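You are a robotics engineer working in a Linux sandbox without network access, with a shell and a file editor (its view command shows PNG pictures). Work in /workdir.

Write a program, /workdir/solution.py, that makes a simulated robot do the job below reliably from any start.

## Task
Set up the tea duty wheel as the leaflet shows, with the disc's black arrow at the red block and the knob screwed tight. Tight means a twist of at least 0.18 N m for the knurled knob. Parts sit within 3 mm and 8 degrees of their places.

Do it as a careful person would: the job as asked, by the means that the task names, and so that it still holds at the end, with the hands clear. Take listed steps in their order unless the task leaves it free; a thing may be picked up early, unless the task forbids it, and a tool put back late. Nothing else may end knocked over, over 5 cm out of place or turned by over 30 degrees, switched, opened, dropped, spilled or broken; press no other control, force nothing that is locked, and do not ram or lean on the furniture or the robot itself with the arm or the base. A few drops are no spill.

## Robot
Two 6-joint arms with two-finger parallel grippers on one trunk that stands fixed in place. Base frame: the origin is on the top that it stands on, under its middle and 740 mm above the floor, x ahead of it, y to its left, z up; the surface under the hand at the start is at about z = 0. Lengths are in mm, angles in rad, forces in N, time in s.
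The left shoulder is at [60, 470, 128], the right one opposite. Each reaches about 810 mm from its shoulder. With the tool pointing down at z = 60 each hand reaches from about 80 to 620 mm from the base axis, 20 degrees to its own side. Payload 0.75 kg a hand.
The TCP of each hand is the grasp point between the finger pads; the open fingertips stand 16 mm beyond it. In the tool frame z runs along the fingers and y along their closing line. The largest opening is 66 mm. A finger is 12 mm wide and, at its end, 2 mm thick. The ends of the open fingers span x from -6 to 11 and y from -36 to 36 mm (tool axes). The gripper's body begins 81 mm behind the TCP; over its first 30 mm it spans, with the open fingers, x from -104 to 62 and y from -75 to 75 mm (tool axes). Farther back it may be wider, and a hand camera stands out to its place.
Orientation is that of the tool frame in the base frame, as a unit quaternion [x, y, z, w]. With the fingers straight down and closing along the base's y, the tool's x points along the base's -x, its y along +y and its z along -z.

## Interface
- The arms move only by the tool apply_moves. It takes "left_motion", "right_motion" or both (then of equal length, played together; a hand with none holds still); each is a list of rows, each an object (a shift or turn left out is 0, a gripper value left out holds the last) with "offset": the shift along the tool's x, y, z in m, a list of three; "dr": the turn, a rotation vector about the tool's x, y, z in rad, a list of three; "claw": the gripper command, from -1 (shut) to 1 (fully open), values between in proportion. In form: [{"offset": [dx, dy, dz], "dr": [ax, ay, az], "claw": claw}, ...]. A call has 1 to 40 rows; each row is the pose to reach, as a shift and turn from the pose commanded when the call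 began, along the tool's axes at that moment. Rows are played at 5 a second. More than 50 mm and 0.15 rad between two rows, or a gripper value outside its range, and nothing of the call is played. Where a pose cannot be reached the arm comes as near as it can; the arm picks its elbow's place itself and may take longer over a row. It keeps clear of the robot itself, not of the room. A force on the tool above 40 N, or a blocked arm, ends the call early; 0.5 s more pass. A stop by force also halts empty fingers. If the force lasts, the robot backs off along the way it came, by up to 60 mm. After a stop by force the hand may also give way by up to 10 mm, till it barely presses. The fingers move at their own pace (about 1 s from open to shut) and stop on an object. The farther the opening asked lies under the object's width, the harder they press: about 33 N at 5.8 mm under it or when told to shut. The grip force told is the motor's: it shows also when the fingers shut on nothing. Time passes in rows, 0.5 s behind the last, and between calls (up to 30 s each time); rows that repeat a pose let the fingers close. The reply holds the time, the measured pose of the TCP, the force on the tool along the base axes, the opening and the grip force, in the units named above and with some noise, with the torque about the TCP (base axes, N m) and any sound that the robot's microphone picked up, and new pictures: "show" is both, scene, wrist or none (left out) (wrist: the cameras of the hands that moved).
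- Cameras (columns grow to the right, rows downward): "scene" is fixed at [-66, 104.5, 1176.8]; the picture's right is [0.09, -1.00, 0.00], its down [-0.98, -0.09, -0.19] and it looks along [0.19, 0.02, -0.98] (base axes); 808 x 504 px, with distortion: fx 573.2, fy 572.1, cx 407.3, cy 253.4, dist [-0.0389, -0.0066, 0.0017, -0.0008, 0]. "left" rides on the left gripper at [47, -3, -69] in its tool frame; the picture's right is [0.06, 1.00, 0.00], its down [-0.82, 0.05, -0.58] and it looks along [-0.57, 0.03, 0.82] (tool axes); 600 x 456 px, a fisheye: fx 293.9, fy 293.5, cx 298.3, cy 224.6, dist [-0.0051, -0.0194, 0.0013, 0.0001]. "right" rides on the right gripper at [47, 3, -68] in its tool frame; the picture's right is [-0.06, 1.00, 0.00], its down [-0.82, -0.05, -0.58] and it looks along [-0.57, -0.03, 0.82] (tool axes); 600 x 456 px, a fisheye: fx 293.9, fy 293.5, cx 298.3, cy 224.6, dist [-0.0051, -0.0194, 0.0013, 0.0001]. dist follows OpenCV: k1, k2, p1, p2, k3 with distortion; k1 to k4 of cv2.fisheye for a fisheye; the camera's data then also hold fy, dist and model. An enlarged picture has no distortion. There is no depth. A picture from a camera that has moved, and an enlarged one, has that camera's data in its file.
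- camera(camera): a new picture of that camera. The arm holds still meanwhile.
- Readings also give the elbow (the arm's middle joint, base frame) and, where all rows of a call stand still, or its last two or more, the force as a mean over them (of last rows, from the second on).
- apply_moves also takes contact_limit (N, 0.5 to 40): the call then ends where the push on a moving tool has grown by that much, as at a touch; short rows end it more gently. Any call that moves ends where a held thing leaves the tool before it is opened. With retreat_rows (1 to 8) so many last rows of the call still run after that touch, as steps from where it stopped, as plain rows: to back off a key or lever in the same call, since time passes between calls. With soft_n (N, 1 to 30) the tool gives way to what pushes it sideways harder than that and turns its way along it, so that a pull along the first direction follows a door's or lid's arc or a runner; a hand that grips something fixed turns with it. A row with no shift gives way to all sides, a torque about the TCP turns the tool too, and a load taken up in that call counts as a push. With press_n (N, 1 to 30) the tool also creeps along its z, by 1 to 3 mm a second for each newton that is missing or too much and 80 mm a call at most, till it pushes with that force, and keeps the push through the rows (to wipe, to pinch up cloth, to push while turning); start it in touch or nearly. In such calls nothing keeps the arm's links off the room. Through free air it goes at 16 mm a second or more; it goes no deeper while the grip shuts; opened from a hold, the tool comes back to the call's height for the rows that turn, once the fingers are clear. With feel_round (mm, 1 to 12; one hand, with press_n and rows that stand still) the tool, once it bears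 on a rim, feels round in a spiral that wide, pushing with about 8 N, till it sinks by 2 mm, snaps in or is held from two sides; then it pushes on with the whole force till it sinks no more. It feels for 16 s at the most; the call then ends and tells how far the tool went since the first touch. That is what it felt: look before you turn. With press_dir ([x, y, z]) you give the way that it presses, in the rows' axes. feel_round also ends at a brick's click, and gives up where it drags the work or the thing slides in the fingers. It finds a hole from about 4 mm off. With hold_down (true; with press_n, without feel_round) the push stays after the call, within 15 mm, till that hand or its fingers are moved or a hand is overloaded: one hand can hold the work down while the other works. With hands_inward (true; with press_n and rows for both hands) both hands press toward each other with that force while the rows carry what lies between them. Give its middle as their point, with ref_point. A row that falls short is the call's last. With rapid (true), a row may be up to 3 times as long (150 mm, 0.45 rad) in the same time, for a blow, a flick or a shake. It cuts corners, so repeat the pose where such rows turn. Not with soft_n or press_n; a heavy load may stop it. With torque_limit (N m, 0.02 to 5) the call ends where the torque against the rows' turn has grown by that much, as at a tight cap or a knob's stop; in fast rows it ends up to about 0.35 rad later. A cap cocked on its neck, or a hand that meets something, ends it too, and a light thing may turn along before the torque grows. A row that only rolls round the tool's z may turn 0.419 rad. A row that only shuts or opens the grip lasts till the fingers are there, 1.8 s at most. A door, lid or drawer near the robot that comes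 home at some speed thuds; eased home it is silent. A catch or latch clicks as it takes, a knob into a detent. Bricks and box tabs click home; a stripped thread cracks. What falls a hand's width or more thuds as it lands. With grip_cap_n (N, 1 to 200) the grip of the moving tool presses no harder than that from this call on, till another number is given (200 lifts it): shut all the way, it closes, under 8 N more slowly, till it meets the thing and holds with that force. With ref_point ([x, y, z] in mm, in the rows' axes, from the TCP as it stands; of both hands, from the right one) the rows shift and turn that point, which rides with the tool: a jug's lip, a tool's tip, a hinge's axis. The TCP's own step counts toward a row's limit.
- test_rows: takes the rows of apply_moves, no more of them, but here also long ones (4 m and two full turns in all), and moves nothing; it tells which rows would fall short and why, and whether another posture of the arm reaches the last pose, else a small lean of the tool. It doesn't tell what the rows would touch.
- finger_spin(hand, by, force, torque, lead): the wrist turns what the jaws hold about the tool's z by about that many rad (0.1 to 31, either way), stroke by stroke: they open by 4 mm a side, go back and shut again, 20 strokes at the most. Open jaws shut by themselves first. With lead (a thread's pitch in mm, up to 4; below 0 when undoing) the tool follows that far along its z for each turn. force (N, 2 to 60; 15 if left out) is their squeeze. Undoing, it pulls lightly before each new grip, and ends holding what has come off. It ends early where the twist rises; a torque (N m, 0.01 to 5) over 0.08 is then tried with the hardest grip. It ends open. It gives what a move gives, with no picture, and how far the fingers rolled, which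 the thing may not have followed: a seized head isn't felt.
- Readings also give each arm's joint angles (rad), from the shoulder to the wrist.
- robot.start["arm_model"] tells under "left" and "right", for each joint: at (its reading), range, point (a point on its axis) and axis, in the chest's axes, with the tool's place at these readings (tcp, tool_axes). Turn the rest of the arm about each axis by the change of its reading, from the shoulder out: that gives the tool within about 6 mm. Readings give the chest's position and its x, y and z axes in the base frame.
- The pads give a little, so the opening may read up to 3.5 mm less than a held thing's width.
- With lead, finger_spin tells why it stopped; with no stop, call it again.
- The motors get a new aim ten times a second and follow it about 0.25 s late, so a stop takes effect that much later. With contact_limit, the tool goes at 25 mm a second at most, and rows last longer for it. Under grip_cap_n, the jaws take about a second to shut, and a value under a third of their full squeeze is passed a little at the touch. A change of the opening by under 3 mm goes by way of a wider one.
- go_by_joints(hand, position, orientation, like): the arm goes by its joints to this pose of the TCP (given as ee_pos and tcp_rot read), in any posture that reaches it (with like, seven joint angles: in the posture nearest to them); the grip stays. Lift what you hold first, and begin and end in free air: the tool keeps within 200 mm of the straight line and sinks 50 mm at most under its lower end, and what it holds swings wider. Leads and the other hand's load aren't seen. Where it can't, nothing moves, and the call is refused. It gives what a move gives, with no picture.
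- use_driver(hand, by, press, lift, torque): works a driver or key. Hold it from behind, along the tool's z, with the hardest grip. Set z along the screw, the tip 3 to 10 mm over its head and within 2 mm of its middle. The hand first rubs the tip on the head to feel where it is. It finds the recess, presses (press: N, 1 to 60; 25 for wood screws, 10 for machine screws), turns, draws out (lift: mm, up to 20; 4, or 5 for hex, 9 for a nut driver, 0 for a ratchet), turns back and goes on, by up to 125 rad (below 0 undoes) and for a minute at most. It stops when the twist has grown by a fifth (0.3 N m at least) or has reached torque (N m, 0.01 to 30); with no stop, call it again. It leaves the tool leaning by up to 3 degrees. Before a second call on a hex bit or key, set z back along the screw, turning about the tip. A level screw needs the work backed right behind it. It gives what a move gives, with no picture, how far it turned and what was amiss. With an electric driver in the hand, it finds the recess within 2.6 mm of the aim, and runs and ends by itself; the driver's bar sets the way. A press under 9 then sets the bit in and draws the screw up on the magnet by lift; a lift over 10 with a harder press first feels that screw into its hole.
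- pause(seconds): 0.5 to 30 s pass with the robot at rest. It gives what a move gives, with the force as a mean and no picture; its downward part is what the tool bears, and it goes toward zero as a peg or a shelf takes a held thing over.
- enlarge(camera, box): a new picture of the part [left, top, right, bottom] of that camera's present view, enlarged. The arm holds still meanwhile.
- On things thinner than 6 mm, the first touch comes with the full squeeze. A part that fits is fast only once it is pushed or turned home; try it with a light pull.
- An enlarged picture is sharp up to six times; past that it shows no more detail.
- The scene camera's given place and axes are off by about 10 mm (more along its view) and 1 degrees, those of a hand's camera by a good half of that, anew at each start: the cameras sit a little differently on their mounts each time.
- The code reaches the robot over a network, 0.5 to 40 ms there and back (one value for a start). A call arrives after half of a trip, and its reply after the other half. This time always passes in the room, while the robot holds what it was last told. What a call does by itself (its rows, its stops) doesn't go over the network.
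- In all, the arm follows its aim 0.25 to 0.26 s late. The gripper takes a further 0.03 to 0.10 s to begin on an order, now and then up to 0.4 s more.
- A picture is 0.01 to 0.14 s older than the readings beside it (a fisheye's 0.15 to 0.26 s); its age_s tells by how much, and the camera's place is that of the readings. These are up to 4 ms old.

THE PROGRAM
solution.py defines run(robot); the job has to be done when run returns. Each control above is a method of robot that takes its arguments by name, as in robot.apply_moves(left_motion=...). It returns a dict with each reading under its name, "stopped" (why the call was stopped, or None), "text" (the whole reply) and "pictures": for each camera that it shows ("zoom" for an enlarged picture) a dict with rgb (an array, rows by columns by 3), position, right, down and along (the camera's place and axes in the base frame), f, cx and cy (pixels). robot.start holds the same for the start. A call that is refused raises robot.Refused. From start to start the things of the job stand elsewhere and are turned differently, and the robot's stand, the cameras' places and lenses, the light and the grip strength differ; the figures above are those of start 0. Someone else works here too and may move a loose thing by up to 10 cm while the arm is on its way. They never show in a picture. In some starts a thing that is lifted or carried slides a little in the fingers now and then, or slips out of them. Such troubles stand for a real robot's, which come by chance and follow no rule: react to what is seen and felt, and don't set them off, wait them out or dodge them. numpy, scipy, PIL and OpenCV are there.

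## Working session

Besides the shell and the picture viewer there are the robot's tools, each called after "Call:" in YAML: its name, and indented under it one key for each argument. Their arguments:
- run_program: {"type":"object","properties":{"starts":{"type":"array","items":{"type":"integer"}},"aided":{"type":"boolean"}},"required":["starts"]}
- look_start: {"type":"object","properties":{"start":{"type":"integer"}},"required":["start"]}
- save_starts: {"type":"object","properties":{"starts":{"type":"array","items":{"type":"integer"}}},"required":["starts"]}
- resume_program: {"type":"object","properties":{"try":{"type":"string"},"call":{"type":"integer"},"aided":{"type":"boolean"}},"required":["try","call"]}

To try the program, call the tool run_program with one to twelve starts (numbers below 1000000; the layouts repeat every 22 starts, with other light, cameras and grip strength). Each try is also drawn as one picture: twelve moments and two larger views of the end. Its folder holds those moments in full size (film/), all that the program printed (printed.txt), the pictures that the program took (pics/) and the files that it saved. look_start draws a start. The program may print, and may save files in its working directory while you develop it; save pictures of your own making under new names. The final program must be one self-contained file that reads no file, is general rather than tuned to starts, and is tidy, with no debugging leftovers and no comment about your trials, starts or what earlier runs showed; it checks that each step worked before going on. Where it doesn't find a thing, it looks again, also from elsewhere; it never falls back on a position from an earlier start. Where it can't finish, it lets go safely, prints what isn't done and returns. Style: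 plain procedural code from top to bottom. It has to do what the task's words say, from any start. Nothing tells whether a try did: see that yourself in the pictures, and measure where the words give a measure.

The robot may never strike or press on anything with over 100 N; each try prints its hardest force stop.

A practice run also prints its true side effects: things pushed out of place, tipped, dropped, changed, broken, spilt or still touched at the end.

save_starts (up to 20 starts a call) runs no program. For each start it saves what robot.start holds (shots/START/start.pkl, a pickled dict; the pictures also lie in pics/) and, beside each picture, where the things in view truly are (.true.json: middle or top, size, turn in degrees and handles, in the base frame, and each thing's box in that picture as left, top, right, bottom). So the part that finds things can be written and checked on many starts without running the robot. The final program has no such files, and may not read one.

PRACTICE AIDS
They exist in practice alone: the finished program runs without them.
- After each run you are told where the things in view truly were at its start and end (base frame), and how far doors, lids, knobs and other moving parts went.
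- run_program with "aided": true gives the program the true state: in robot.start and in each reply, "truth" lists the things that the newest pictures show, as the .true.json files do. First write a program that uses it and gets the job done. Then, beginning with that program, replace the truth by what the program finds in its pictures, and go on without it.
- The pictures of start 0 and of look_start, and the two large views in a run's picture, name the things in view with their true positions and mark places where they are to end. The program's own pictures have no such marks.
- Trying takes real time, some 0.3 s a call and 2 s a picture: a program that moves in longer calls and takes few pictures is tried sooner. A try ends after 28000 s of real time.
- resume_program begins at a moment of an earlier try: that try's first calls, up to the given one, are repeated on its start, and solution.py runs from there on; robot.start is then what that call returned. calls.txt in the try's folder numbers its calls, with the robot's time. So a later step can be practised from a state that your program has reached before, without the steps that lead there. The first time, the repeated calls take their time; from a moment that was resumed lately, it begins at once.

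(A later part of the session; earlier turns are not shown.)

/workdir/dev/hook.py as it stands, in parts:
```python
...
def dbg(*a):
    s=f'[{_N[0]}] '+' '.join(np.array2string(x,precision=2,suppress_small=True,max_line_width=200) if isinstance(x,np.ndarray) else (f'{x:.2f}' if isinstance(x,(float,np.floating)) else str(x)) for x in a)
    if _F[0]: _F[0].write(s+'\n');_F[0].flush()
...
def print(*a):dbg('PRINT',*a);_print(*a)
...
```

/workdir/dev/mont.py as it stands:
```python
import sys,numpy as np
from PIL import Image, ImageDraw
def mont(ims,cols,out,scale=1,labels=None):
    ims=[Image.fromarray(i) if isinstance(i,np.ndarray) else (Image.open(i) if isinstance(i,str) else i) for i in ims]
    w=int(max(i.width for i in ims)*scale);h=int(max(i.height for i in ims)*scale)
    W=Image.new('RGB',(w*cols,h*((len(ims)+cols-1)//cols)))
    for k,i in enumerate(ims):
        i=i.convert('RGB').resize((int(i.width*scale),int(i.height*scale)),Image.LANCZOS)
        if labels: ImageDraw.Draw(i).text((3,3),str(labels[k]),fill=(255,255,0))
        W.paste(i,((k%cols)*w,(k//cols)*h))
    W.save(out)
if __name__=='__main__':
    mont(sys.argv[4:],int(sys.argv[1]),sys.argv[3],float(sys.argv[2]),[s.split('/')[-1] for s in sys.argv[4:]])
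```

```bash
cd /workdir; cat src/d_find.py
```

```text
# ---------------------------------------------------------------- finding the parts

def hue_and_saturation(image):
    rgb = np.exp(image)
    colour = rgb @ np.exp(2j * np.pi / 3 * np.arange(3)).astype(np.complex64)
    return np.angle(colour), abs(colour) / rgb.max(-1)


def has_colour(hue, saturation, name):
    """Where these values have the colour of the named part."""
    middle, tolerance, least = COLOURS[name]
    return (saturation > least) & (abs(wrap(hue - middle * DEG)) < tolerance * DEG)


def distinct(frames, name, count):
    """The first few of these poses that put the part's body in clearly different places."""
    chosen, bodies = [], []
    for frame in frames:
        body = transform(frame, body_points(name))
        if all(norm(body[:, None] - other, axis=2).min(1).max() > 4 for other in bodies) and len(chosen) < count:
            chosen.append(frame)
            bodies.append(body)
    return chosen


def lettering(views, name, frame):
    """The share of a block's top face that is not in its colour; None if no view shows that face."""
    grid = np.array([[x, y, BLOCK_HEIGHT / 2] for x, y in product(np.linspace(-14, 14, 20), np.linspace(-8, 8, 12))])
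    facing = [unit(view.camera[:3, 3] - transform(frame, grid).mean(0)) @ frame[:3, 2] for view in views]
    view = views[np.argmax(facing)]
    pixels = project(view, transform(frame, grid))
    seen = sample(view.free, pixels) > 0
    if max(facing) < 0.08 or seen.mean() < 0.5:
        return None
    values = sample(view.image, pixels)[seen]
    return np.mean(norm(values - np.median(values, 0), axis=1) > 0.6)


def label_side_out(views, name, frame):
    """A block's outline fits either way up; this is the way with the label on its top face."""
    flipped = frame @ turn(Y * np.pi)
    if frame[2, 2] < flipped[2, 2]:
        frame, flipped = flipped, frame
    top, bottom = lettering(views, name, frame), lettering(views, name, flipped)
    if top is not None:
        return frame if top > 0.1 else flipped
    return flipped if bottom is not None and bottom > 0.1 else frame


def middle_of_colour(views, name, near):
    """The point near a place round which the views show most of a part's colour."""
    points, cover = scatter(near, (20, 20, 20), 8000)[:, :3, 3], 1
    for view in views:
        patch = np.float32(has_colour(*hue_and_saturation(view.image), name))
        cover = cover * sample(cv2.GaussianBlur(patch, (0, 0), 10 * pixels_per_mm(view, near)), project(view, points))
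    return points[np.argsort(-cover)[:40]].mean(0)


def first_guesses(views, name, near, up):
    """Poses of a part near a point with this side up or leaning; the likely ones are strewn more densely."""
    anywhere = np.concatenate([scatter(near, (15, 15, 20), 8000, lean) for lean in (0, 0.5, 1.0)]) @ align(up, Z)
    if name in POCKET_ORDER:
        likely = anywhere.copy()
        likely[:, :3, 3] = middle_of_colour(views, name, near) + (anywhere[:, :3, 3] - near) * [0.3, 0.3, 0.4]
        return np.concatenate([anywhere, likely])
    standing = [shift(np.outer(level - foot_of(name, anywhere), Z)) @ anywhere for level in (0, BOARD_TOP)]
    return np.concatenate([anywhere] + standing)


def hole_depth(views, frames):
    """How much darker than its face the knob's hole looks, at each of these poses."""
    top = ROUND_PARTS["knob"][1] / 2
    steps = [sample(view.image, project(view, transform(frames, np.vstack([circle(7, top, 6), circle(2, top, 6)])))).mean(-1)
             for view in views]
    return np.mean([step[:, :6] - step[:, 6:] for step in steps], (0, 2))


def plausible(views, name, up, frames):
    """How well each pose suits a part that is above the table and shows this side to the views."""
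    facing = np.min([(unit(view.camera[:3, 3] - frames[:, :3, 3]) * (frames[:, :3, :3] @ up)).sum(1) for view in views], 0)
    weight = np.clip(facing / 0.3, 0, 1) * (foot_of(name, frames) > -3) * (frames[:, 2, :3] @ up > 0.4)
    return weight * (np.clip(hole_depth(views, frames), 0.2, 0.8) if name == "knob" else 1)


def fit_part(views, name, near):
    """The best fit of a part that lies near a point, on whichever face."""
    fits = []
    for up in -BLOCK_NORMALS[[1, 2, 4, 3]] if name in POCKET_ORDER else [Z]:
        if name in POCKET_ORDER:
            edges = block_edges(name, up * 1000)[::3]
        else:
            edges = np.vstack([face_edges(name, 20), np.pad(face_points(name, 10), [(0, 0), (0, 6)])])
        frames = hunt(views, edges, first_guesses(views, name, near, up), (2.2, 1.5, 1.0, 0.6),
                      lambda frames: plausible(views, name, up, frames))
        for frame in distinct(frames, name, 3):
            if name in POCKET_ORDER:
                frame = label_side_out(views, name, frame)
            fits.append(fit_pose(views, lambda eye: part_edges(name, eye), frame, (2, 1.4, 1, 0.7), freedom(name, 0.3)))
        best = max(fits, key=lambda fit: fit.score)
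        if best.share > 0.75:
            break
    return best


def looks_right(views, name, fit):
    """Whether a fit is good and has the part's colour."""
    if fit.share < 0.5 or name == "disc":
        return fit.share >= 0.5
    if name in POCKET_ORDER:
        points = np.vstack([BLOCK_CORNERS * size for size in (0.6, 0.7, 0.8, 0.9)] + [circle(12, 0)])
    else:
        points = face_points(name, 24)
    pixels = [project(view, transform(fit.pose, points)) for view in views]
    values = np.vstack([sample(view.image, spots)[sample(view.free, spots) > 0] for view, spots in zip(views, pixels)])
    shares = {other: has_colour(*hue_and_saturation(values), other).sum() / max(len(values), 1) for other in COLOURS}
    if name in COLOURS:
        return shares[name] > max(0.15, max(shares.values()) / 2)
    return shares["washer"] < 0.5


def recognise(views, name, near):
    """The pose of the part near a point; None if what lies there is something else."""
    fit = fit_part(views, name, near)
    bearing = arrow_bearing(views, fit.pose) if name == "disc" else 0.0
    if bearing is None or not looks_right(views, name, fit) or foot_of(name, fit.pose) < -5:
        return None
    lookalike = {"spacer": "knob", "knob": "spacer"}.get(name)
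    if lookalike and fit.share < 0.8 and fit_part(views, lookalike, near).share > fit.share:
        return None
    return fit.pose @ turn(Z * bearing)


def field_turn(views, frame):
    """How far the disc is turned in this frame, short of a sixth of a turn, by the lines between its fields."""
    points = np.stack([circle(radius, DISC_FACE, 720) for radius in range(26, 56)])
    lines = np.zeros(720)
    for view in views:
        pixels = project(view, transform(frame, points))
        ridges = gaussian_filter1d(sample(view.image, pixels).mean(2), 2.5, axis=1, order=2, mode="wrap")
        lines += np.sqrt(np.quantile(ridges * (sample(view.free, pixels) > 0), 0.25, axis=0).clip(0))
    return (np.argmax(lines.reshape(6, 120).sum(0)) / 2 - 30) * DEG


def arrow_bearing(views, frame):
    """The angle of the disc's arrow in this frame of the disc; None if no field shows its outline."""
    bearings = field_turn(views, frame) + np.arange(6) * 60 * DEG
    edges = np.vstack([edges_between(ARROW_CORNERS[k - 1], ARROW_CORNERS[k], 1.5, ANY_CHANGE)[2:-2] for k in range(3)])
    inward, contrasts = 1.3 * np.cross(Z, edges[:, 3:6]), np.zeros(6)
    for view, field in product(views, range(6)):
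        sides = project(view, transform(frame @ turn(Z * bearings[field]), [edges[:, :3] - inward, edges[:, :3] + inward]))
        outer, inner = sample(view.image, sides).mean(2)[:, (sample(view.free, sides) > 0).all(0)]
        if len(inner) > len(edges) / 2:
            contrasts[field] = max(contrasts[field], np.quantile(outer - inner, 0.3))
    return wrap(bearings[np.argmax(contrasts)]) if contrasts.max() > 0.04 + 2 * np.sort(contrasts)[-2] else None


# Tool position (y toward the arm's side), yaw (toward that side) and pitch in degrees.
SURVEY_VIEWS = [(350, 250, 250, 0, 10), (240, 250, 260, 0, 10), (130, 230, 260, 0, 10), (70, 210, 260, -20, 25),
                (230, 340, 260, -90, 10), (200, 130, 240, -90, 0)]
MAP_POINTS = np.stack(np.meshgrid(np.arange(-200, 560, 2.0), np.arange(-520, 520, 2.0), 13.0, indexing="ij"), -1)[:, :, 0]


def robot_bodies(world):
    """Convex outlines of the robot's post and of the arms' feet."""
    columns = [(np.zeros(3), 48, 40), (np.zeros(3), 30, 230)]
    for arm in world.arms:
        foot = arm.joint_points[0] * [1, 1, 0]
        columns += [(foot, 100, 15), (foot, 65, 200), (foot - X * 110, 60, 100)]
    return [np.vstack([circle(radius, 0), circle(radius, top)]) + middle for middle, radius, top in columns]


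def from_above(view):
    """The view laid out on the map of the table, and how steeply it looks down on each cell."""
    pixels = project(view, MAP_POINTS)
    steepness = unit(view.camera[:3, 3] - MAP_POINTS)[..., 2] - 0.6
    return sample(view.image, pixels), np.float32(np.maximum(steepness, 0) * (sample(view.free, pixels) > 0))


def peaks_of(evidence, least, count):
    """The places on the map where the evidence is strongest, well apart."""
    evidence, places = evidence.copy(), []
    while len(places) < count and evidence.max() > least:
        places.append(MAP_POINTS[np.unravel_index(np.argmax(evidence), evidence.shape)] + Z * 7)
        evidence[distance_to(places[-1]) < 40] = 0
    return places


def board_outline(teal):
    """The corners of the board, counter-clockwise."""
    teal = cv2.morphologyEx(teal, cv2.MORPH_OPEN, np.ones((9, 9)))
    borders = [border for border in cv2.findContours(teal, cv2.RETR_EXTERNAL, cv2.CHAIN_APPROX_NONE)[0]
               if cv2.contourArea(border) > 4000]
    if not borders:
        raise Setback("the work board is not to be seen")
    cells = np.vstack(borders)[:, 0]
    corners = cv2.boxPoints(cv2.minAreaRect(np.float32(MAP_POINTS[cells[:, 1], cells[:, 0], :2])))
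    return cv2.convexHull(corners)[:, 0]


def distance_to(point):
    return norm(MAP_POINTS[..., :2] - point[:2], axis=2)


def blurred(image, millimetres):
    return cv2.GaussianBlur(np.float32(image), (0, 0), millimetres / 2)


def steps_outward(layer, inner, outer):
    """Per cell and direction, how the colour changes from an inner circle round the cell to an outer one."""
    def at(offset):
        return cv2.warpAffine(layer, np.c_[np.eye(2), offset[1::-1] / 2], layer.shape[1::-1], borderMode=cv2.BORDER_REPLICATE)
    return np.array([at(outer * direction) - at(inner * direction) for direction in circle(1, 0, 10)])


def signs_of_parts(layer, on_base):
    """Per part, how much each cell of a view from above looks like it: by colour, as a grey ring, or as a dark hole."""
    layer = blurred(layer, 1.2)
    hue, saturation = hue_and_saturation(layer)
    wood = on_base & (abs(hue - 0.3) < 0.5) & (saturation < WOOD_SATURATION)
    signs = {}
    for name in COLOURS:
        patch, size = has_colour(hue, saturation, name) & ~wood, 7 if name == "washer" else 15
        signs[name] = np.maximum(blurred(patch, size) - 1.6 * blurred(patch, 3.5 * size), 0)
    hole = steps_outward(layer.mean(2), 0, 8).min(0).clip(0, 1)
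    outward = steps_outward(layer, 10.5, 22)
    ring = np.sort(np.maximum(outward.mean(3), 0) + norm(chroma(outward), axis=3), 0)[1].clip(0, 0.5) * 2
    signs["knob"] = hole * np.clip(1 - 4 * sum(signs.values()), 0.1, 1)
    signs["spacer"] = ring * np.clip(2 - 8 * blurred(saturation, 7), 0, 1) * (1 - blurred(hole, 2))
    for name in ("knob", "spacer"):
        signs[name] = blurred(cv2.dilate(signs[name], np.ones((5, 5))), 3)
    return signs


def map_table(world, views):
    """Note the board's outline, its free room, and where the loose parts seem to be. All views vote, as some glare."""
    layers, weights = map(np.array, zip(*map(from_above, views)))
    mosaic, seen = np.take_along_axis(layers, weights.argmax(0)[None, ..., None], 0)[0], weights.any(0)
    teal = np.uint8((norm(chroma(blurred(mosaic, 2)) - BOARD_CHROMA, axis=2) < 0.14) & seen)
    world.board = board_outline(teal)
    world.free_board = 2 * cv2.distanceTransform(cv2.medianBlur(teal, 5), cv2.DIST_L2, 5)
    usable = seen & (MAP_POINTS[..., 0] < world.board[:, 0].max() - 5)
    usable &= np.minimum(*(distance_to(arm.joint_points[0]) for arm in world.arms)) < 620
    for name in world.placed:
        usable &= distance_to((world.base @ seat(name))[:3, 3]) > (34 if name in POCKET_ORDER else 0)
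    on_base = distance_to(world.base[:3, 3]) < BASE_RADIUS + 15
    signs = [signs_of_parts(layer, on_base) for layer in layers]
    weights = np.array([cv2.erode(weight, np.ones((5, 5))) for weight in weights]) ** 2
    weights *= usable / np.maximum(weights.sum(0), 0.01)
    rim = edges_round(DISC_RADIUS, DISC_FACE, 40, ANY_CHANGE)
    disc = hunt(views, rim, scatter(np.array([180, 0, 22]), [300, 440, 20], 60000), (5, 3, 2))[0][:3, 3]
    places, claimed = {"disc": [disc]}, on_base | (distance_to(disc) < DISC_RADIUS + 5)
    for name in POCKET_ORDER + ["washer", "knob", "spacer"]:
        evidence = sum(weight * sign[name] for weight, sign in zip(weights, signs))
        places[name] = peaks_of(evidence * np.where(claimed & (name in RINGS), 0.25, 1), 0.03, 4)
        for place in places[name][:1]:
            claimed |= distance_to(place) < (30 if name in POCKET_ORDER else 16)
    world.places = {name: [] if name in world.placed else spots for name, spots in places.items()}


def survey(world):
    """Look over the whole table with both hands."""
    views = []
    for arm in sorted(world.arms, key=lambda arm: arm is not world.active):
        bring_into_play(arm)
        set_opening(arm, WIDEST_OPENING)
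        for x, y, z, yaw, pitch in SURVEY_VIEWS:
            path = route(arm, hand_down([x, y * arm.sign, z], yaw * arm.sign * DEG, pitch * DEG))
            if path and follow(arm, path):
                views.append(without(take_view(arm), robot_bodies(world)))
    map_table(world, views)


def look_poses(arm, point):
    """Poses that point the fingers at a place from some way off: handy ones first, but not the same each time."""
    outward = unit((point - arm.joint_points[0]) * [1, 1, 0])
    sideways, options = np.cross(Z, outward), []
    for lean, yaw in product((0, 15, -15, 30, -30, 42), np.arange(-180, 180, 30)):
        tool = shift(point) @ turn(sideways * lean * DEG) @ hand_down(Z * 78, yaw * DEG)
        if in_range(arm, tool, 0.55) and clearance(arm.world, transform(tool, hand_points(WIDEST_OPENING)), 15) > 12:
            effort = abs(lean) / 10 + abs(joints_for(arm, tool)[5] - arm.joints[5])
            options.append((effort + arm.world.random.random(), len(options), tool))
    return [tool for _, _, tool in sorted(options)]


def look_at(arm, name, point):
    """Yields two enlarged views of a place, from different sides."""
    views = []
    for _ in range(2):
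        travel(arm, [tool for tool in look_poses(arm, point)
                     if all(norm((tool @ arm.mount - view.camera)[:3, 3]) > 70 for view in views)])
        views.append(take_closeup(arm, point, 85 if name == "disc" else 52))
        yield views[-1]


def locate(world, name):
    """Go and look at a part with the nearer arm; returns that arm and the part's pose."""
    for fresh in (False, True):
        if fresh:
            survey(world)
        while world.places[name]:
            place = world.places[name][0]
            arm = world.taker.get(name) or min(world.arms, key=lambda arm: norm(place - arm.joint_points[0]))
            bring_into_play(arm)
            set_opening(arm, WIDEST_OPENING)
            world.places[name] = world.places[name][1:]
            world.taker.pop(name, None)
            frame = recognise(list(look_at(arm, name, place)), name, place)
            if frame is not None:
                world.places[name] = [frame[:3, 3]]
                return arm, frame
            if not fresh:
                break
    raise Setback("it is not to be found")
```

```bash
cd /workdir; cat src/c_view.py
```

```text
# ---------------------------------------------------------------- pictures

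def posed(arm, view):
    """The view with the true poses of tool and camera, as the arm's calibration has them."""
    tool = forward(arm, view.joints + arm.offsets)
    return SimpleNamespace(**{**vars(view), "tool": tool, "camera": tool @ arm.mount})


def make_view(arm, picture):
    """A picture as a pinhole view with logarithmic colours; free marks the pixels that show the table."""
    rgb, focal, centre = picture["rgb"], picture["f"], (picture["cx"], picture["cy"])
    valid = np.ones(rgb.shape[:2], np.uint8)
    if picture.get("model") == "fisheye":
        valid = cv2.circle(valid * 0, (round(centre[0]), round(centre[1])), 292, 1, -1)
        lens = np.array([[focal, 0, centre[0]], [0, picture["fy"], centre[1]], [0, 0, 1]])
        centre = (480, 370)
        pinhole = np.array([[focal, 0, centre[0]], [0, focal, centre[1]], [0, 0, 1]])
        maps = cv2.fisheye.initUndistortRectifyMap(
            lens, np.array(picture["dist"], float), np.eye(3), pinhole, (960, 560), cv2.CV_32FC1)
        rgb = cv2.remap(rgb, *maps, cv2.INTER_CUBIC, borderMode=cv2.BORDER_REPLICATE)
        valid = cv2.remap(valid, *maps, cv2.INTER_NEAREST)
    view = posed(arm, SimpleNamespace(image=np.log(rgb.astype(np.float32) + 8) - arm.cast, focal=focal,
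                                       centre=np.array(centre), joints=arm.joints, free=valid))
    fingers = [transform(view.tool, finger_points(arm.opening, side)) for side in (-1, 1)]
    return without(view, fingers, 1.0 if arm.calibrated else 8.0)


def hold_still(arm):
    """Pictures are older than the readings, so the arm must have come to rest."""
    take_readings(arm, arm.robot.pause(seconds=0.5))


def take_view(arm):
    hold_still(arm)
    return make_view(arm, arm.robot.camera(camera=arm.side)["pictures"][arm.side])


def take_closeup(arm, point, radius):
    """An enlarged view of what lies within the radius of a point."""
    hold_still(arm)
    lens = arm.lens
    seen = transform(inv(tool_pose(arm) @ arm.mount), [point])[0]
    middle = lens["f"] * np.arctan2(norm(seen[:2]), seen[2]) * unit(seen[:2]) + [lens["cx"], lens["cy"]]
    size = np.array(lens["rgb"].shape[1::-1])
    half = np.clip(lens["f"] * radius / norm(seen), 50, 200)
    middle = np.clip(middle, half, size - half)
    box = [int(value) for value in np.r_[middle - half, middle + half]]
    return make_view(arm, arm.robot.enlarge(camera=arm.side, box=box)["pictures"]["zoom"])


def finger_points(opening, side):
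    """Corners of the convex hull of one finger, in the tool frame."""
    corners = np.array([[8.8, 0, 16.2], [-1.8, 0, 16.2], [8.8, 1.5, 16.2], [-26, 6, -52], [18, 28, -34], [0, 70, -45]])
    return (corners + Y * opening / 2) * [1, side, 1]


def project(view, points):
    seen = transform(inv(view.camera), points)
    return view.focal * seen[..., :2] / np.maximum(seen[..., 2:], 1.0) + view.centre


def pixels_per_mm(view, point):
    return view.focal / max(transform(inv(view.camera), [point])[0, 2], 30)


def sample(image, pixels):
    grid = np.ascontiguousarray(pixels, np.float32).reshape(len(pixels), -1, 2)
    values = cv2.remap(image, grid, None, cv2.INTER_LINEAR)
    return values.reshape(pixels.shape[:-1] + image.shape[2:])


def without(view, bodies, margin=1.5):
    """The view with the pixels left out that these convex bodies cover."""
    free = view.free.copy()
    for body in bodies:
        grown = (body[:, None] + margin * np.vstack([np.eye(3), -np.eye(3)])).reshape(-1, 3)
        if transform(inv(view.camera), grown)[:, 2].max() > 10:
            cv2.fillConvexPoly(free, cv2.convexHull(project(view, grown).round().astype(np.int32)), 0)
    return SimpleNamespace(**{**vars(view), "free": free})


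def chroma(image):
    return image[..., [0, 2]] - image[..., 1:2]


# ---------------------------------------------------------------- outlines of the things

BRIGHTER = np.full(3, 1 / 3)
REDDER = np.array([1.0, -1, 0])
ANY_CHANGE = np.zeros(3)


def edges_between(start, end, spacing, contrast):
    """Rows of point, direction and contrast along a line.

    The contrast weighs the colour channels on the line's left against those on its right.
    """
    steps = np.linspace(0, 1, int(norm(end - start) / spacing) + 2)[1:-1]
    return np.array([np.r_[start + (end - start) * step, unit(end - start), contrast] for step in steps])


def edges_round(radius, height, count, contrast):
    outward = circle(1, 0, count)
    return np.hstack([circle(radius, height, count), np.cross(Z, outward), np.tile(contrast, (count, 1))])


def pocket_edges(index):
    corners = transform(turn(Z * index * 60 * DEG), POCKET_CORNERS)
    return np.vstack([edges_between(corners[k - 1], corners[k], 2.5, -BRIGHTER) for k in range(4)])


POCKET_EDGES = [pocket_edges(index) for index in range(6)]


def seat(name):
    """Where a part belongs, in the frame of the base."""
    if name in POCKET_ORDER:
        return (turn(Z * POCKET_ORDER.index(name) * 60 * DEG) @ shift([POCKET_MIDDLE, 0, BLOCK_HEIGHT / 2 - POCKET_DEPTH])
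                @ turn(Z * 90 * DEG))
    heights = [ROUND_PARTS[part][1] for part in POST_STEPS[:POST_STEPS.index(name) + 1]]
    return shift(Z * (sum(heights) - heights[-1] / 2))


def behind_parts(points, eye, placed):
    """Which points of the base the placed parts hide from the eye."""
    hidden = np.zeros(len(points), bool)
    for name in placed:
        body = transform(seat(name), body_points(name))
        heights = np.linspace(max(body[:, 2].min(), 0), body[:, 2].max(), 5)
        shares = (heights - points[:, 2:]) / (eye[2] - points[:, 2:])
        x, y, _ = transform(inv(seat(name)), points[:, None] + shares[..., None] * (eye - points)[:, None]).T
        if name in POCKET_ORDER:
            inside = (abs(y) < 16.5) & (abs(x) < 23.2 - 0.29 * y)
        else:
            inside = np.hypot(x, y) < norm(body[:, :2], axis=1).max() + 1.5
        hidden |= (inside.T & (shares > 0)).any(1)
    return hidden


def base_edges(eye, placed):
    """The rim and the mouths of the empty pockets, as seen from the eye; in a full wheel, the blocks' tops."""
    rim = edges_round(BASE_RADIUS - BASE_CHAMFER, 0, 180, REDDER)
    outward = unit(rim[:, :3])
    chamfer_seen = ((eye - rim[:, :3]) * (outward + Z)).sum(1) > 0
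    rim[:, :3] += chamfer_seen[:, None] * (outward - Z) * BASE_CHAMFER
    wall_seen = ((eye - rim[:, :3]) * outward).sum(1) > 0
    pockets = [edges for edges, name in zip(POCKET_EDGES, POCKET_ORDER) if name not in placed]
    if not pockets:
        for name in POCKET_ORDER:
            corners = transform(seat(name), BLOCK_CORNERS[:4])
            pockets += [edges_between(corners[k - 1], corners[k], 5, ANY_CHANGE) for k in range(4)]
    edges = np.vstack([rim[~wall_seen]] + pockets)
    return edges[~behind_parts(edges[:, :3], eye, placed)]


def body_points(name):
    """Corners of a part's convex hull, in its own frame."""
    if name in POCKET_ORDER:
        return BLOCK_CORNERS
    radius, height = ROUND_PARTS[name]
    if name == "disc":
        return np.vstack([circle(radius, height / 2), circle(DISC_RADIUS, DISC_FACE), circle(DISC_RADIUS, -height / 2)])
    if name == "knob":
        return np.vstack([circle(radius, height / 2), circle(radius, KNOB_BOSS[1] - height / 2), circle(KNOB_BOSS[0], -height / 2)])
    return np.vstack([circle(radius, height / 2), circle(radius, -height / 2)])


def foot_of(name, frame):
    """The height of a part's lowest point."""
    return (frame[..., 2, :3] @ body_points(name).T).min(-1) + frame[..., 2, 3]


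def face_edges(name, count):
    """The circles on top of a round part."""
    radius, height = ROUND_PARTS[name]
    edges = [edges_round(radius, height / 2, count, ANY_CHANGE), edges_round(HOLE_RADIUS, height / 2, count // 2, ANY_CHANGE)]
    if name == "disc":
        edges.append(edges_round(DISC_RADIUS, DISC_FACE, 2 * count, ANY_CHANGE))
    return np.vstack(edges)


def face_points(name, count):
    """Points on top of a round part, halfway between its hole and its rim."""
    radius, height = ROUND_PARTS[name]
    return circle((radius + HOLE_RADIUS) / 2, height / 2, count)


def block_edges(name, eye):
    """The edges of the faces that the eye sees; on the silhouette the block's colour must end."""
    facing = (unit(eye - BLOCK_CORNERS[BLOCK_FACES].mean(1)) * BLOCK_NORMALS).sum(1)
    sides = {(face[k - 1], face[k]) for face in BLOCK_FACES[facing > 0.03] for k in range(4)}
    colour = 1.2 * np.cos((COLOURS[name][0] - np.array([0, 120, 240])) * DEG)
    return np.vstack([edges_between(BLOCK_CORNERS[a], BLOCK_CORNERS[b], 1.5, ANY_CHANGE if (b, a) in sides else colour)
                      for a, b in sorted(sides) if a < b or (b, a) not in sides])


def part_edges(name, eye):
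    """The edges of a part that show from the eye, in the part's frame."""
    if name in POCKET_ORDER:
        return block_edges(name, eye)
    edges = face_edges(name, 60)
    if name in ("spacer", "washer"):
        radius, height = ROUND_PARTS[name]
        foot = edges_round(radius, -height / 2, 60, ANY_CHANGE)
        edges = np.vstack([edges, foot[(unit(eye - foot[:, :3]) * foot[:, :3] * [1, 1, 0]).sum(1) > 0.1 * radius]])
    return edges


def seated_edges(name, eye):
    """The edges that still show when the part is in its place."""
    edges = part_edges(name, eye)
    return edges[edges[:, 2] + seat(name)[2, 3] > (2 if name in POCKET_ORDER else -1)]


# ---------------------------------------------------------------- fitting outlines to pictures

def find_edges(view, frame, edges, reach):
    """Search across each edge, within reach (mm), for the best step in the picture."""
    pixels = project(view, transform(frame, edges[:, :3]))
    along = unit(project(view, transform(frame, edges[:, :3] + 0.1 * edges[:, 3:6])) - pixels)
    outward = np.c_[-along[:, 1], along[:, 0]]
    scale = pixels_per_mm(view, frame[:3, 3])
    spacing = max(0.5, reach * scale / 10)
    reach = max(2.0, reach * scale)
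    count = int(reach / spacing) + 5
    across = np.arange(-count, count + 1) * spacing
    line = pixels[:, None] + across[:, None] * outward[:, None]
    patch = line[:, :, None] + np.linspace(-1, 1, 5)[:, None] * max(2, 0.6 * scale) * along[:, None, None]
    slope = -gaussian_filter1d(sample(view.image, patch).mean(2), 1.6, axis=1, order=1)
    signed = edges[:, 6:].any(1)
    strength = np.where(signed[:, None], np.einsum("nsc,nc->ns", slope, edges[:, 6:]), norm(slope, axis=2) / 2)
    free = sample(view.free, line) > 0
    peaks = (strength >= np.roll(strength, 1, 1)) & (strength > np.roll(strength, -1, 1)) & (abs(across) <= reach) & free
    best = np.argmax(peaks * np.sqrt(np.maximum(strength, 0)) * np.exp(-(across / reach) ** 2), 1).clip(1, 2 * count - 1)
    rows = np.arange(len(edges))
    before, peak, after = (strength[rows, best + k] for k in (-1, 0, 1))
    offset = across[best] + spacing * np.clip((before - after) / np.minimum(2 * (before - 2 * peak + after), -1e-9), -1, 1)
    visible = free[:, count]
    weight = np.clip((peak - 0.004) / 0.015, 0, 1) * peaks[rows, best] * visible
    return SimpleNamespace(view=view, points=edges[:, :3], pixels=pixels + offset[:, None] * outward, outward=outward,
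                           weight=weight, visible=visible, scale=scale)


def edge_errors(found, frame):
    """How far the found edges lie from those of the thing at this pose, in mm."""
    return np.concatenate([((project(f.view, transform(frame, f.points)) - f.pixels) * f.outward).sum(1) / f.scale
                           for f in found])


def freedom(name, angle):
    """How far a fit may turn and shift a part; a round one's outline tells nothing of its spin."""
    return angle, angle, angle if name in POCKET_ORDER else 0.001, 20, 20, 20


def fit_pose(views, edges_from, frame, reaches, spread):
    """Fit a thing's pose to the views; spread is the freedom it has about the given pose, in its own axes.

    The result holds the pose, the share of the visible edges that match, and the number of those.
    """
    prior, stiffness = frame, (0.5 / np.array(spread, float)) ** 2
    for reach in reaches:
        found = [find_edges(view, frame, edges_from((inv(frame) @ view.camera)[:3, 3]), reach) for view in views]
        weight = np.concatenate([f.weight for f in found])
        for softness in (0.5, 0.3, 0.2, 0.2):
            errors = edge_errors(found, frame)
            jacobian = np.array([edge_errors(found, frame @ nudge(1e-4 * step)) - errors for step in np.eye(6)]).T / 1e-4
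            trust = weight / (1 + (errors / (softness * reach)) ** 2)
            pull = jacobian.T @ (trust * errors) + stiffness * difference(prior, frame)
            frame = frame @ nudge(-np.linalg.solve(jacobian.T @ (jacobian * trust[:, None]) + np.diag(stiffness), pull))
    limit = np.concatenate([np.full(len(f.weight), max(0.6 * reaches[-1], 0.8 / f.scale)) for f in found])
    matched = (abs(edge_errors(found, frame)) < limit) & (weight > 0.2)
    visible = sum(f.visible.sum() for f in found)
    return SimpleNamespace(pose=frame, share=matched.sum() / max(visible, 1), count=matched.sum(), found=found,
                           matched=matched, score=matched.sum() - visible / 3)


def direction_field(view, scale, tolerance):
    """Per pixel, the doubled angle of the edges nearby, as a vector that saturates with their contrast."""
    fine = max(1.0, 0.25 * scale)
    smooth = cv2.GaussianBlur(view.image, (0, 0), fine)
    dx, dy = (cv2.Sobel(smooth, cv2.CV_32F, k, 1 - k) * fine / 8 for k in (1, 0))
    field = np.dstack([(dx * dx - dy * dy).sum(2), 2 * (dx * dy).sum(2)])
    field *= (view.free / ((dx * dx + dy * dy).sum(2) + 0.003))[..., None]
    return cv2.GaussianBlur(field, (0, 0), tolerance * scale)


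def agreement(view, field, edges, frames):
    """How well the edges follow the picture's at each pose; rows without a direction are points that should be plain."""
    pixels = project(view, transform(frames, edges[:, :3]))
    along = unit(project(view, transform(frames, edges[:, :3] + 0.1 * edges[:, 3:6])) - pixels)
    seen = sample(field, pixels)
    following = seen[..., 0] * (1 - 2 * along[..., 0] ** 2) - seen[..., 1] * 2 * along[..., 0] * along[..., 1]
    plain = ~edges[:, 3:6].any(1)
    following[:, plain] = -norm(seen[:, plain], axis=2)
    return following.mean(1)


def hunt(views, edges, frames, tolerances, likelihood=lambda frames: 1, keep=150):
    """Breed the poses whose edges agree best with the views; returns them, the best first."""
    random = np.random.default_rng(0)
    size = norm(edges[:, :2], axis=1).max()
    for stage, tolerance in enumerate(tolerances):
        if stage:
            steps = random.normal(size=(40 * keep, 6)) * tolerance * np.repeat([1.5 / size, 1], 3)
            frames = np.concatenate([frames, np.tile(frames, (40, 1, 1)) @ nudge(steps)])
        fields = [direction_field(view, pixels_per_mm(view, frames[:, :3, 3].mean(0)), tolerance) for view in views]
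        scores = [sum(agreement(view, field, edges, batch) for view, field in zip(views, fields)) * likelihood(batch)
                  for batch in np.array_split(frames, len(frames) // 5000 + 1)]
        frames = frames[np.argsort(-np.concatenate(scores))[:keep]]
    return frames


def scatter(middle, extent, count, lean=0.0):
    """Poses strewn evenly through a box, turned any way about the vertical and leaning by up to the given angle."""
    random = np.random.default_rng(0)
    direction, angle = random.uniform(0, 2 * np.pi, count), random.uniform(0, lean, count)
    leans = np.c_[np.cos(direction), np.sin(direction), np.zeros(count)] * angle[:, None]
    spins = np.outer(random.uniform(0, 2 * np.pi, count), Z)
    return shift(middle + random.uniform(-1, 1, (count, 3)) * extent) @ turn(leans) @ turn(spins)


def renumbered(view, base, wanted_heading, placed):
    """Of the base's six equal turns, the one at which the placed blocks show their colours, else the nearest."""
    excess = heading(base) - wanted_heading
    frames = base @ turn(np.outer(wrap(excess, 60 * DEG) - excess + np.arange(6) * 60 * DEG, Z))
    top, votes = np.vstack([BLOCK_CORNERS[:4] * [size, size, 1] for size in (0.6, 0.7, 0.8, 0.9)]), 6.0 * np.eye(6)[0]
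    for name in {"green", "yellow", "blue", "purple"} & set(placed):
        pixels = project(view, transform(frames @ seat(name), top))
        votes += (has_colour(*hue_and_saturation(sample(view.image, pixels)), name) & (sample(view.free, pixels) > 0)).sum(1)
    return frames[np.argmax(votes)]


def hunt_base(view, middle, extent, wanted_heading, placed=()):
    """Fit the base, which is somewhere in a box."""
    rim = edges_round(BASE_RADIUS, -BASE_CHAMFER, 60, REDDER)
    frames = hunt([view], rim, scatter(middle, extent, 15000, 5 * DEG), (5, 3, 2))
    frames = (frames[:, None] @ turn(np.outer(np.arange(0, 60, 2) * DEG, Z))).reshape(-1, 4, 4)
    frames = hunt([view], base_edges(Z * 200, placed if len(placed) > 5 else ())[::3], frames, (2, 1.5, 1))
    return fit_pose([view], lambda eye: base_edges(eye, placed), renumbered(view, frames[0], wanted_heading, placed),
                    (4, 2.5, 1.5, 1), (0.1, 0.1, 0.1, 20, 20, 20))


# ---------------------------------------------------------------- calibration on the base

# Shift from the base's middle (y toward the arm), then yaw (toward the arm's side), pitch and roll in degrees.
CALIBRATION_VIEWS = [(0, 0, 105, -90, 0, 0), (-10, 30, 105, 60, 0, 0), (45, 40, 120, 0, 20, 0), (-30, 60, 125, -60, -20, 0),
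                     (0, 40, 125, -60, 0, 20), (20, 15, 115, -60, 0, -20), (0, 20, 95, -150, 0, 0), (0, 30, 90, -40, 0, 0),
                     (0, 90, 170, 110, 10, 0), (10, 130, 190, -170, 5, 0)]


def solve_calibration(arms, sightings):
    """Set the joint offsets, camera mounts and base pose that explain the views; returns each view's error."""
    first = sightings[0][1].pose
    first = shift([*first[:2, 3], BASE_TOP]) @ turn(Z * heading(first))
    spread = np.r_[np.tile(np.r_[np.full(6, 2 * DEG), np.full(3, 0.4 * DEG), 4, 4, 7], 2), 1, 100, 100]
    marks = [fit.found[0].points[fit.matched][::8] for _, fit in sightings]
    targets = [project(fit.found[0].view, transform(fit.pose, points)) for (_, fit), points in zip(sightings, marks)]

    def errors(values):
        for arm, own in zip(arms, values[:24].reshape(2, 12)):
            arm.offsets, arm.mount = own[:6], arm.given_mount @ nudge(own[6:])
        base = arms[0].world.base = first @ nudge(np.r_[0, 0, values[24:], 0])
        result = []
        for (arm, fit), points, target in zip(sightings, marks, targets):
            view = posed(arm, fit.found[0].view)
            result.append((project(view, transform(base, points)) - target).ravel() / fit.found[0].scale)
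        return result

    solution = least_squares(lambda values: np.concatenate(errors(values) + [values / spread]), np.zeros(27),
                             x_scale=spread, loss="soft_l1")
    return np.array([np.sqrt(np.mean(error ** 2)) for error in errors(solution.x)])


def find_base(arm, wanted_heading, placed=()):
    """Look for the base from above, from several places if need be."""
    for x, y in [(250, 90), (330, 140), (190, 140)]:
        travel(arm, [hand_down([x, y * arm.sign, z], 0, 5 * DEG) for z in (220, 180)])
        fit = hunt_base(take_view(arm), np.array([240, 0, BASE_TOP]), [160, 160, 25], wanted_heading, placed)
        if fit.share > 0.6 and fit.count > 120:
            return fit
    raise Setback("the wheel base is not to be seen")


def balance_colours(arm, views):
    """Take the camera's colour cast from the board just beyond the base."""
    ring = circle(BASE_RADIUS + 25, BOARD_TOP - BASE_TOP, 90)
    ring = ring[ring[:, 0] > 20] + arm.world.base[:3, 3]
    pixels = [project(view, ring) for view in views]
    colours = [chroma(sample(view.image, spots))[sample(view.free, spots) > 0] for view, spots in zip(views, pixels)]
    arm.cast += np.insert(np.median(np.vstack(colours), 0) - BOARD_CHROMA, 1, 0).clip(-0.12, 0.12)


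def calibrate(world):
    """The readings are some degrees off the true joints; views of the empty base tell by how much."""
    sightings = []
    for arm in world.arms:
        bring_into_play(arm)
        first = find_base(arm, heading(world.base) if sightings else np.pi)
        world.base = first.pose
        sightings.append((arm, first))
        for x, y, z, yaw, pitch, roll in CALIBRATION_VIEWS:
            goals = [hand_down([*(first.pose[:2, 3] + [x, (y + nearer) * arm.sign]), BASE_TOP + z + 10],
                               yaw * arm.sign * DEG, pitch * DEG, roll * arm.sign * DEG) for nearer in (0, 25, 50, 75, 100)]
            path = next(filter(None, (route(arm, goal) for goal in goals if in_range(arm, goal, 0.6))), None)
            if path and follow(arm, path):
                fit = hunt_base(take_view(arm), first.pose[:3, 3], [45, 45, 25], heading(first.pose))
                sightings += [(arm, fit)] * bool(fit.share > 0.6 and fit.count > 120)
    while all(sum(seer is arm for seer, _ in sightings) >= 7 for arm in world.arms):
        errors = solve_calibration(world.arms, sightings)
        if errors.max() < 1.2:
            for arm in world.arms:
                arm.calibrated = True
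                balance_colours(arm, [posed(arm, fit.found[0].view) for seer, fit in sightings if seer is arm])
            return
        del sightings[np.argmax(errors)]
    for arm in world.arms:
        arm.offsets, arm.mount = np.zeros(6), arm.given_mount
    raise Setback("the views of the base do not agree")
```

```bash
cd /workdir; ls runs | tail -30; awk '/INSTALLED washer/{f=1} f' runs/032_start150/dbg.txt | cut -c1-230 | head -90; cat dev/rp.py
```

```text
021_start99
022_start95
023_start95
024_start100
025_start98
026_start98
027_start69
028_start69
029_start110
029_start112
029_start113
029_start115
029_start117
029_start118
029_start119
029_start123
029_start125
029_start126
029_start127
029_start128
030_start98
031_start98
032_start134
032_start135
032_start136
032_start141
032_start145
032_start147
032_start149
032_start150
[954] INSTALLED washer True 9.15
[954] CHECKPOINT washer
[963] fit_part knob 0.93 168 [  31.7  -267.41    8.73] near [  30. -268.   20.] tilt 0.34 2.87
[965] plan right knob cost 0.02 w 24.60 holdtilt 0.00 tooltilt 0.34 rest None 2.45
[969]   refit knob 0.99 89 [-0.08 -0.03 -0.    0.32  0.9   0.2 ]
[971]   touch [ 0.31 -0.05  0.17 -0.74 -1.05 -0.23]
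[973] picked 24.90
[979]   refit knob 0.99 69 [ 0.15 -0.89 -0.   -0.02  0.62 -0.81]
[981]   base [211.52  17.56  25.92] 179.30 0.01 share 0.96 85
[986]   refit knob 0.79 55 [ 3.25  2.82 -0.01 -0.75 -0.31  1.  ]
[986]   refit knob 0.84 58 [-1.11  1.16  0.   -0.24 -0.27  0.81]
[986]   refit knob 0.75 52 [-0.61  3.38 -0.   -0.65 -0.48  1.54]
[986]   refit knob 0.79 55 [ 3.25  2.82 -0.01 -0.75 -0.31  1.  ]
[986]   refit knob 0.82 56 [ 3.67  1.86  0.   -0.33  0.05  0.53]
[986]   refit knob 0.84 57 [ 1.48  4.51  0.   -0.04  0.42  0.16]
[986]   refit knob 0.79 57 [-0.73  4.47 -0.01 -0.87 -0.68  2.53]
[986]   refit knob 0.77 55 [ 1.61  2.99 -0.   -0.93 -0.66  1.5 ]
[986]   refit knob 0.79 53 [4.23 0.49 0.   0.18 0.41 0.18]
[989]   touch [ 0.02 -0.02  0.08 -0.1   0.57 -2.68]
[990]   touch [ 0.06 -0.27  0.08 -0.04  0.63 -5.56]
[993]   refit knob 0.96 67 [ 0.24 -1.17 -0.    0.48  0.43 -0.68]
[996]   touch [-0.04 -0.24  0.1   0.12 -1.22 -6.52]
[997]   touch [-0.05 -0.82  0.09 -1.56 -1.3  -8.39]
[1000]   refit knob 0.94 67 [-5.98  6.97 -0.    0.09 -0.07 -0.63]
[1003]   touch [-0.31 -0.84 -0.02 -3.5   1.13 -4.4 ]
[1004]   touch [-0.27 -1.25  0.29 -4.63  0.61 -5.87]
[1007]   refit knob 0.64 45 [-7.98  6.73 -0.01 -0.6  -0.51  0.63]
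[1007]   refit knob 0.76 59 [-0.12 -0.09  0.   -0.89 -1.32  1.52]
[1007]   refit knob 0.92 68 [ 0.66  0.16 -0.   -0.48 -0.41  0.25]
[1007]   refit knob 0.75 61 [-1.68  1.26  0.   -0.66 -1.32  1.12]
[1007]   refit knob 0.99 69 [ 2.49 -1.32  0.   -0.42 -0.13  0.52]
[1007]   refit knob 0.86 64 [-1.21  1.73  0.   -0.65 -0.78  0.1 ]
[1007]   refit knob 0.82 62 [ 1.9  -1.9  -0.   -0.52 -0.8   1.37]
[1007]   refit knob 0.64 58 [-3.56  2.99  0.01 -0.91 -1.69  1.25]
[1007]   refit knob 0.99 69 [-0.35  1.5   0.   -0.22  0.07  0.38]
[1010]   touch [-0.2  -0.76  0.07 -3.84  0.14 -5.39]
[1011]   touch [-0.07 -1.11  0.14 -5.88  0.31 -7.44]
[1014]   refit knob 1.00 72 [-3.36  3.43 -0.   -0.1  -0.24  0.12]
[1017]   touch [ 0.02 -0.83 -0.06 -4.69 -0.59 -4.46]
[1018]   touch [ 0.18 -1.45 -0.08 -7.3  -0.88 -5.87]
[1021]   refit knob 0.97 71 [-6.29  6.9  -0.    0.04 -0.06  0.25]
[1024]   touch [ 0.29 -0.72 -0.09 -4.85 -0.91 -4.41]
[1025]   touch [ 0.27 -1.32 -0.07 -6.99 -1.64 -5.1 ]
[1028]   refit knob 0.78 59 [-4.65  2.9  -0.   -0.3   0.22  0.05]
[1028]   refit knob 0.95 78 [-0.92 -0.47 -0.    0.05 -0.15 -0.87]
[1028]   refit knob 0.47 40 [-2.4  -3.9   0.   -0.01  0.01  0.74]
[1028]   refit knob 0.87 71 [-1.3  -0.69  0.    0.04 -0.04 -0.3 ]
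[1028]   refit knob 0.46 39 [ 4.48  2.5   0.   -0.    0.    0.65]
[1028]   refit knob 0.48 43 [ 4.43  2.4   0.   -0.   -0.    0.16]
[1028]   refit knob 0.46 41 [ 2.14 -1.99  0.   -0.1  -0.83  0.3 ]
[1028]   refit knob 0.48 43 [-5.24  1.   -0.   -0.04 -0.32  0.35]
[1028]   refit knob 0.46 39 [-2.58 -4.08  0.    0.   -0.   -0.41]
[1031]   touch [ 0.17 -0.78  0.14 -4.32 -0.53 -3.27]
[1032]   touch [ 0.2  -0.9   0.05 -6.1  -0.7  -5.29]
[1035]   refit knob 0.82 61 [-2.51  1.59  0.   -0.38 -0.45  0.31]
[1035]   refit knob 0.69 62 [ 0.22  1.44 -0.    0.09  0.25 -0.08]
[1035]   refit knob 0.68 61 [ 1.42  2.   -0.   -0.01 -0.09 -0.59]
[1035]   refit knob 0.53 48 [-2.06 -0.39 -0.    0.02 -0.02 -0.16]
[1035]   refit knob 0.67 59 [-0.07  0.67 -0.   -0.15  0.21  0.32]
[1035]   refit knob 0.56 50 [ 3.25 -0.91 -0.   -0.28 -1.09 -0.12]
[1035]   refit knob 0.55 47 [ 3.06 -0.89  0.    0.85 -0.   -0.76]
[1035]   refit knob 0.68 57 [-2.44 -1.72  0.    0.22 -0.15 -0.33]
[1035]   refit knob 0.72 65 [-4.78 -4.72 -0.    2.9  -1.7   0.21]
[1038]   touch [ 0.19 -0.77  0.17 -5.38 -0.93 -3.03]
[1039]   touch [ 0.31 -1.44  0.21 -8.13 -1.08 -3.55]
[1042]   refit knob 0.68 52 [-0.85  1.92 -0.   -0.95  0.47  0.17]
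[1042]   refit knob 0.88 70 [ 1.95  0.15  0.   -0.37  0.56 -0.59]
[1042]   refit knob 0.72 56 [-2.66 -0.74 -0.   -0.32  0.88 -0.99]
[1042]   refit knob 0.69 61 [ 2.26 -1.48  0.    1.    0.53 -0.72]
[1042]   refit knob 0.77 63 [-0.22  0.68  0.   -0.84  0.67 -0.53]
[1042]   refit knob 0.80 70 [-3.84 -5.66  0.    0.61 -0.89 -0.15]
[1042]   refit knob 0.72 55 [-1.93 -0.12  0.   -0.69  1.53 -1.31]
[1042]   refit knob 0.80 61 [-1.83 -1.48  0.   -0.75  0.95 -0.88]
[1042]   refit knob 0.70 57 [ 2.39 -0.72  0.    0.22  1.09 -0.81]
[1045]   touch [ 0.1  -0.66 -0.15 -4.58 -1.12 -2.27]
[1046]   touch [ 0.26 -1.14 -0.06 -7.16 -1.61 -3.1 ]
[1049]   refit knob 0.80 59 [ 0.07  3.28 -0.   -1.25  1.58 -0.33]
[1049]   refit knob 0.98 80 [ 0.02  1.89 -0.    0.04 -0.06 -1.31]
[1049]   refit knob 0.69 55 [-3.33 -1.58 -0.   -0.01  0.02 -1.51]
[1049]   refit knob 0.92 72 [-0.57  1.36  0.    0.08 -0.07 -1.32]
[1049]   refit knob 0.97 78 [ 0.07  1.97  0.    0.06 -0.07 -1.9 ]
[1049]   refit knob 0.95 76 [ 0.05  1.94  0.    0.03 -0.04 -0.78]
[1049]   refit knob 0.99 75 [ 0.09  1.97  0.    0.01 -0.01 -0.82]
[1049]   refit knob 1.00 68 [ 0.1   1.98  0.    0.   -0.   -1.4 ]
[1049]   refit knob 0.72 59 [-0.08  0.24  0.    0.38 -0.28 -1.29]
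[1052]   touch [-0.03 -0.92  0.02 -5.14 -0.71 -2.23]
[1053]   touch [ 0.01 -1.39  0.12 -8.41 -0.62 -2.51]
[1056]   refit knob 1.00 78 [-0.12 -0.32  0.   -0.    0.    0.2 ]
[1059]   touch [ 0.15 -0.87 -0.18 -5.56 -0.63 -1.79]
[1060]   touch [ 0.13 -1.36 -0.23 -8.21 -0.53 -3.17]
"""Replay of a recorded run with a mock robot."""
import sys,os,time,pickle,glob,json,numpy as np,cv2
from PIL import Image
sys.path.insert(0,'/workdir/dev')
from mont import mont
SRC=os.environ.get('SRC')
exec(open(SRC).read() if SRC else ''.join(open(f).read() for f in sorted(glob.glob('/workdir/src/*.py')))+open('/workdir/dev/hook.py').read())
_F[0]=sys.stdout
class Run:
    Refused=RuntimeError
    def __init__(s,name):
        s.dir=glob.glob(f'/workdir/runs/{name}*')[0];D=pickle.load(open(s.dir+'/log.pkl','rb'));s.log=[None]+D['log'];s.st=D['st'];s.start=D['start'];s.n=0
        F=sorted([f for f in glob.glob(s.dir+'/pics/*.png') if not os.path.basename(f).startswith('000_')],key=lambda f:int(os.path.basename(f).split('_')[0]))
        P=[n for n in range(1,len(s.log)) if s.log[n][2].get('pictures')];s.file=dict(zip(P[::-1],F[::-1]));s.pics=P
        for k,p in s.start.get('pictures',{}).items():p['rgb']=np.zeros((456,600,3),np.uint8)
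    def reply(s,n):
        r=dict(s.log[n][2])
        if r.get('pictures'):
            r['pictures']={k:dict(p,rgb=np.array(Image.open(s.file[n]).convert('RGB'))) for k,p in r['pictures'].items()}
        return r
    def world(s,tag):
        s.n=_N[0]=s.st[tag]['n'];return _restore(s,_cp.deepcopy(s.st[tag]))
    def side(s,n):
        k=s.log[n][1];return k.get('camera') or k.get('hand') or ('left' if 'left_motion' in k else 'right')
    def view(s,w,n):
        arm=[a for a in w.arms if a.side==s.side(n)][0]
        m=n
        while arm.side+'_gripper_width' not in s.log[m][2]:m-=1
        take_readings(arm,s.log[m][2]);return make_view(arm,list(s.reply(n)['pictures'].values())[0])
    def __getattr__(s,name):
        def f(**k):
            s.n+=1;_N[0]=s.n
            assert s.log[s.n][0]==name,(s.n,name,s.log[s.n][0])
            return s.reply(s.n)
        return f
def rgb(view,mask=True):
    im=np.clip(np.exp(view.image)-8,0,255)
    if mask:im=np.where(view.free[...,None]>0,im,im*.6+[0,0,90])
    return np.ascontiguousarray(im.astype(np.uint8))
def show(fit,k=0,s=1):
    f=fit.found[k];im=cv2.resize(rgb(f.view),None,fx=s,fy=s,interpolation=cv2.INTER_CUBIC);o=sum(len(g.weight) for g in fit.found[:k])
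    for p,m,v in zip(project(f.view,transform(fit.pose,f.points)),fit.matched[o:],f.visible):
        if v:cv2.circle(im,tuple(int(x) for x in (p+.5)*s),2,(0,255,0) if m else (255,0,255),-1)
    return im
np.set_printoptions(precision=2,suppress=True,linewidth=200)
```

```bash
cd /workdir; cat > /tmp/ent.py <<'E'
import re,glob,sys
import numpy as np
from collections import defaultdict
S=defaultdict(list)
for d in sorted(glob.glob('/workdir/runs/029_*')+glob.glob('/workdir/runs/021_*')+glob.glob('/workdir/runs/032_*')):
    L=open(d+'/dbg.txt').read().split('\n')
    name=None;state=0;tries=[]
    for l in L:
        m=re.search(r'plan (\w+) (\w+) .* rest (\S+)',l)
        if m: name=m.group(2) if m.group(3)=='None' else None;state=0;tries=[]
        if 'picked' in l: state=1;tries=[]
        if state==1 and name:
            if 'refit' in l and (not tries or tries[-1]): tries.append([])
            if 'touch' in l and tries:
                v=np.array(re.search(r'touch \[(.*)\]',l).group(1).split(),float);tries[-1].append(v[3:])
            if 'released' in l or 'PRINT' in l or '  roll' in l:
                S[name].append((d[-12:],[t for t in tries if t],'PRINT' in l and l[-40:]));state=0
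for n in S:
    print(n,np.bincount([len(t) for _,t,_ in S[n]]))
for d,T,p in S['knob']:
    print(d,' | '.join(' '.join(f'({v[0]:.1f},{v[1]:.1f}) {g-v[2]:.1f}' for g,v in zip((6,3),t)) for t in T[:6]),p or '')
E
./py /tmp/ent.py
```

```text
green [ 0 31  1]
yellow [ 2 32]
red [ 1 33]
orange [ 0 30  0  0  1]
purple [ 5 29  1  1]
blue [ 6 30  0  1]
spacer [ 1 33]
disc [ 6 31  1  0  0  0  1]
washer [ 1 32]
knob [ 5 28  1  0  0  0  0  0  0  0  0  0  0  0  0  1]
021_start100 (-0.1,1.1) 8.0 
021_start102 (-1.1,0.2) 10.9 (-0.8,-0.8) 8.0 
021_start107 (-0.2,0.3) 7.7 
/021_start88 (-0.0,-0.1) 8.1 
/021_start89 (-0.1,0.4) 7.6 
/021_start92 (-0.3,0.3) 7.7 
/021_start94 (-0.4,-0.1) 8.1 
/021_start96 (-1.2,-0.4) 7.8 
/021_start97 (-0.4,0.1) 7.0 
/021_start98 (-0.8,0.3) 7.8 
/021_start99 (0.1,1.3) 7.8 
029_start110 (-0.6,-0.0) 7.5 
029_start112 (-0.4,0.6) 7.6 
029_start113 (-0.1,0.8) 7.9 
029_start115 (0.0,1.0) 8.4 
029_start117 (-0.6,-0.9) 8.5 
029_start118 (-0.2,0.0) 7.1 
029_start119 (-0.7,-0.2) 8.3 
029_start123 (-0.1,0.9) 7.4 
029_start125 (-1.0,-0.2) 7.9 
029_start126 (-0.1,0.2) 8.1 
029_start127 (-0.5,-0.1) 8.0 
029_start128 (-0.9,0.2) 7.2 
032_start134  [989] PRINT knob: injected drop
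032_start134 (-0.7,-0.1) 9.0 (-0.6,0.2) 7.5 
032_start135  [1635] PRINT knob: injected drop
032_start135 (0.5,0.7) 6.9 
032_start136  [1024] PRINT knob: injected drop
032_start141 (-0.5,-0.2) 7.9 
032_start145 (-0.5,0.0) 11.3 (-1.8,0.4) 6.7 
032_start147  [1022] PRINT knob: injected drop
032_start147 (-0.2,0.9) 9.2 (-0.3,0.9) 9.2 | (0.1,0.0) 5.2 
032_start149  [1022] PRINT knob: injected drop
032_start149 (-0.0,0.0) 4.2 
032_start150 (-0.1,0.6) 8.7 (-0.0,0.6) 8.6 | (0.1,-1.2) 12.5 (-1.6,-1.3) 11.4 | (-3.5,1.1) 10.4 (-4.6,0.6) 8.9 | (-3.8,0.1) 11.4 (-5.9,0.3) 10.4 | (-4.7,-0.6) 10.5 (-7.3,-0.9) 8.9 | (-4.8,-0.9) 10.4 (-7.0,-1.6) 8.1 [1089] PRINT knob: it does not go in
```

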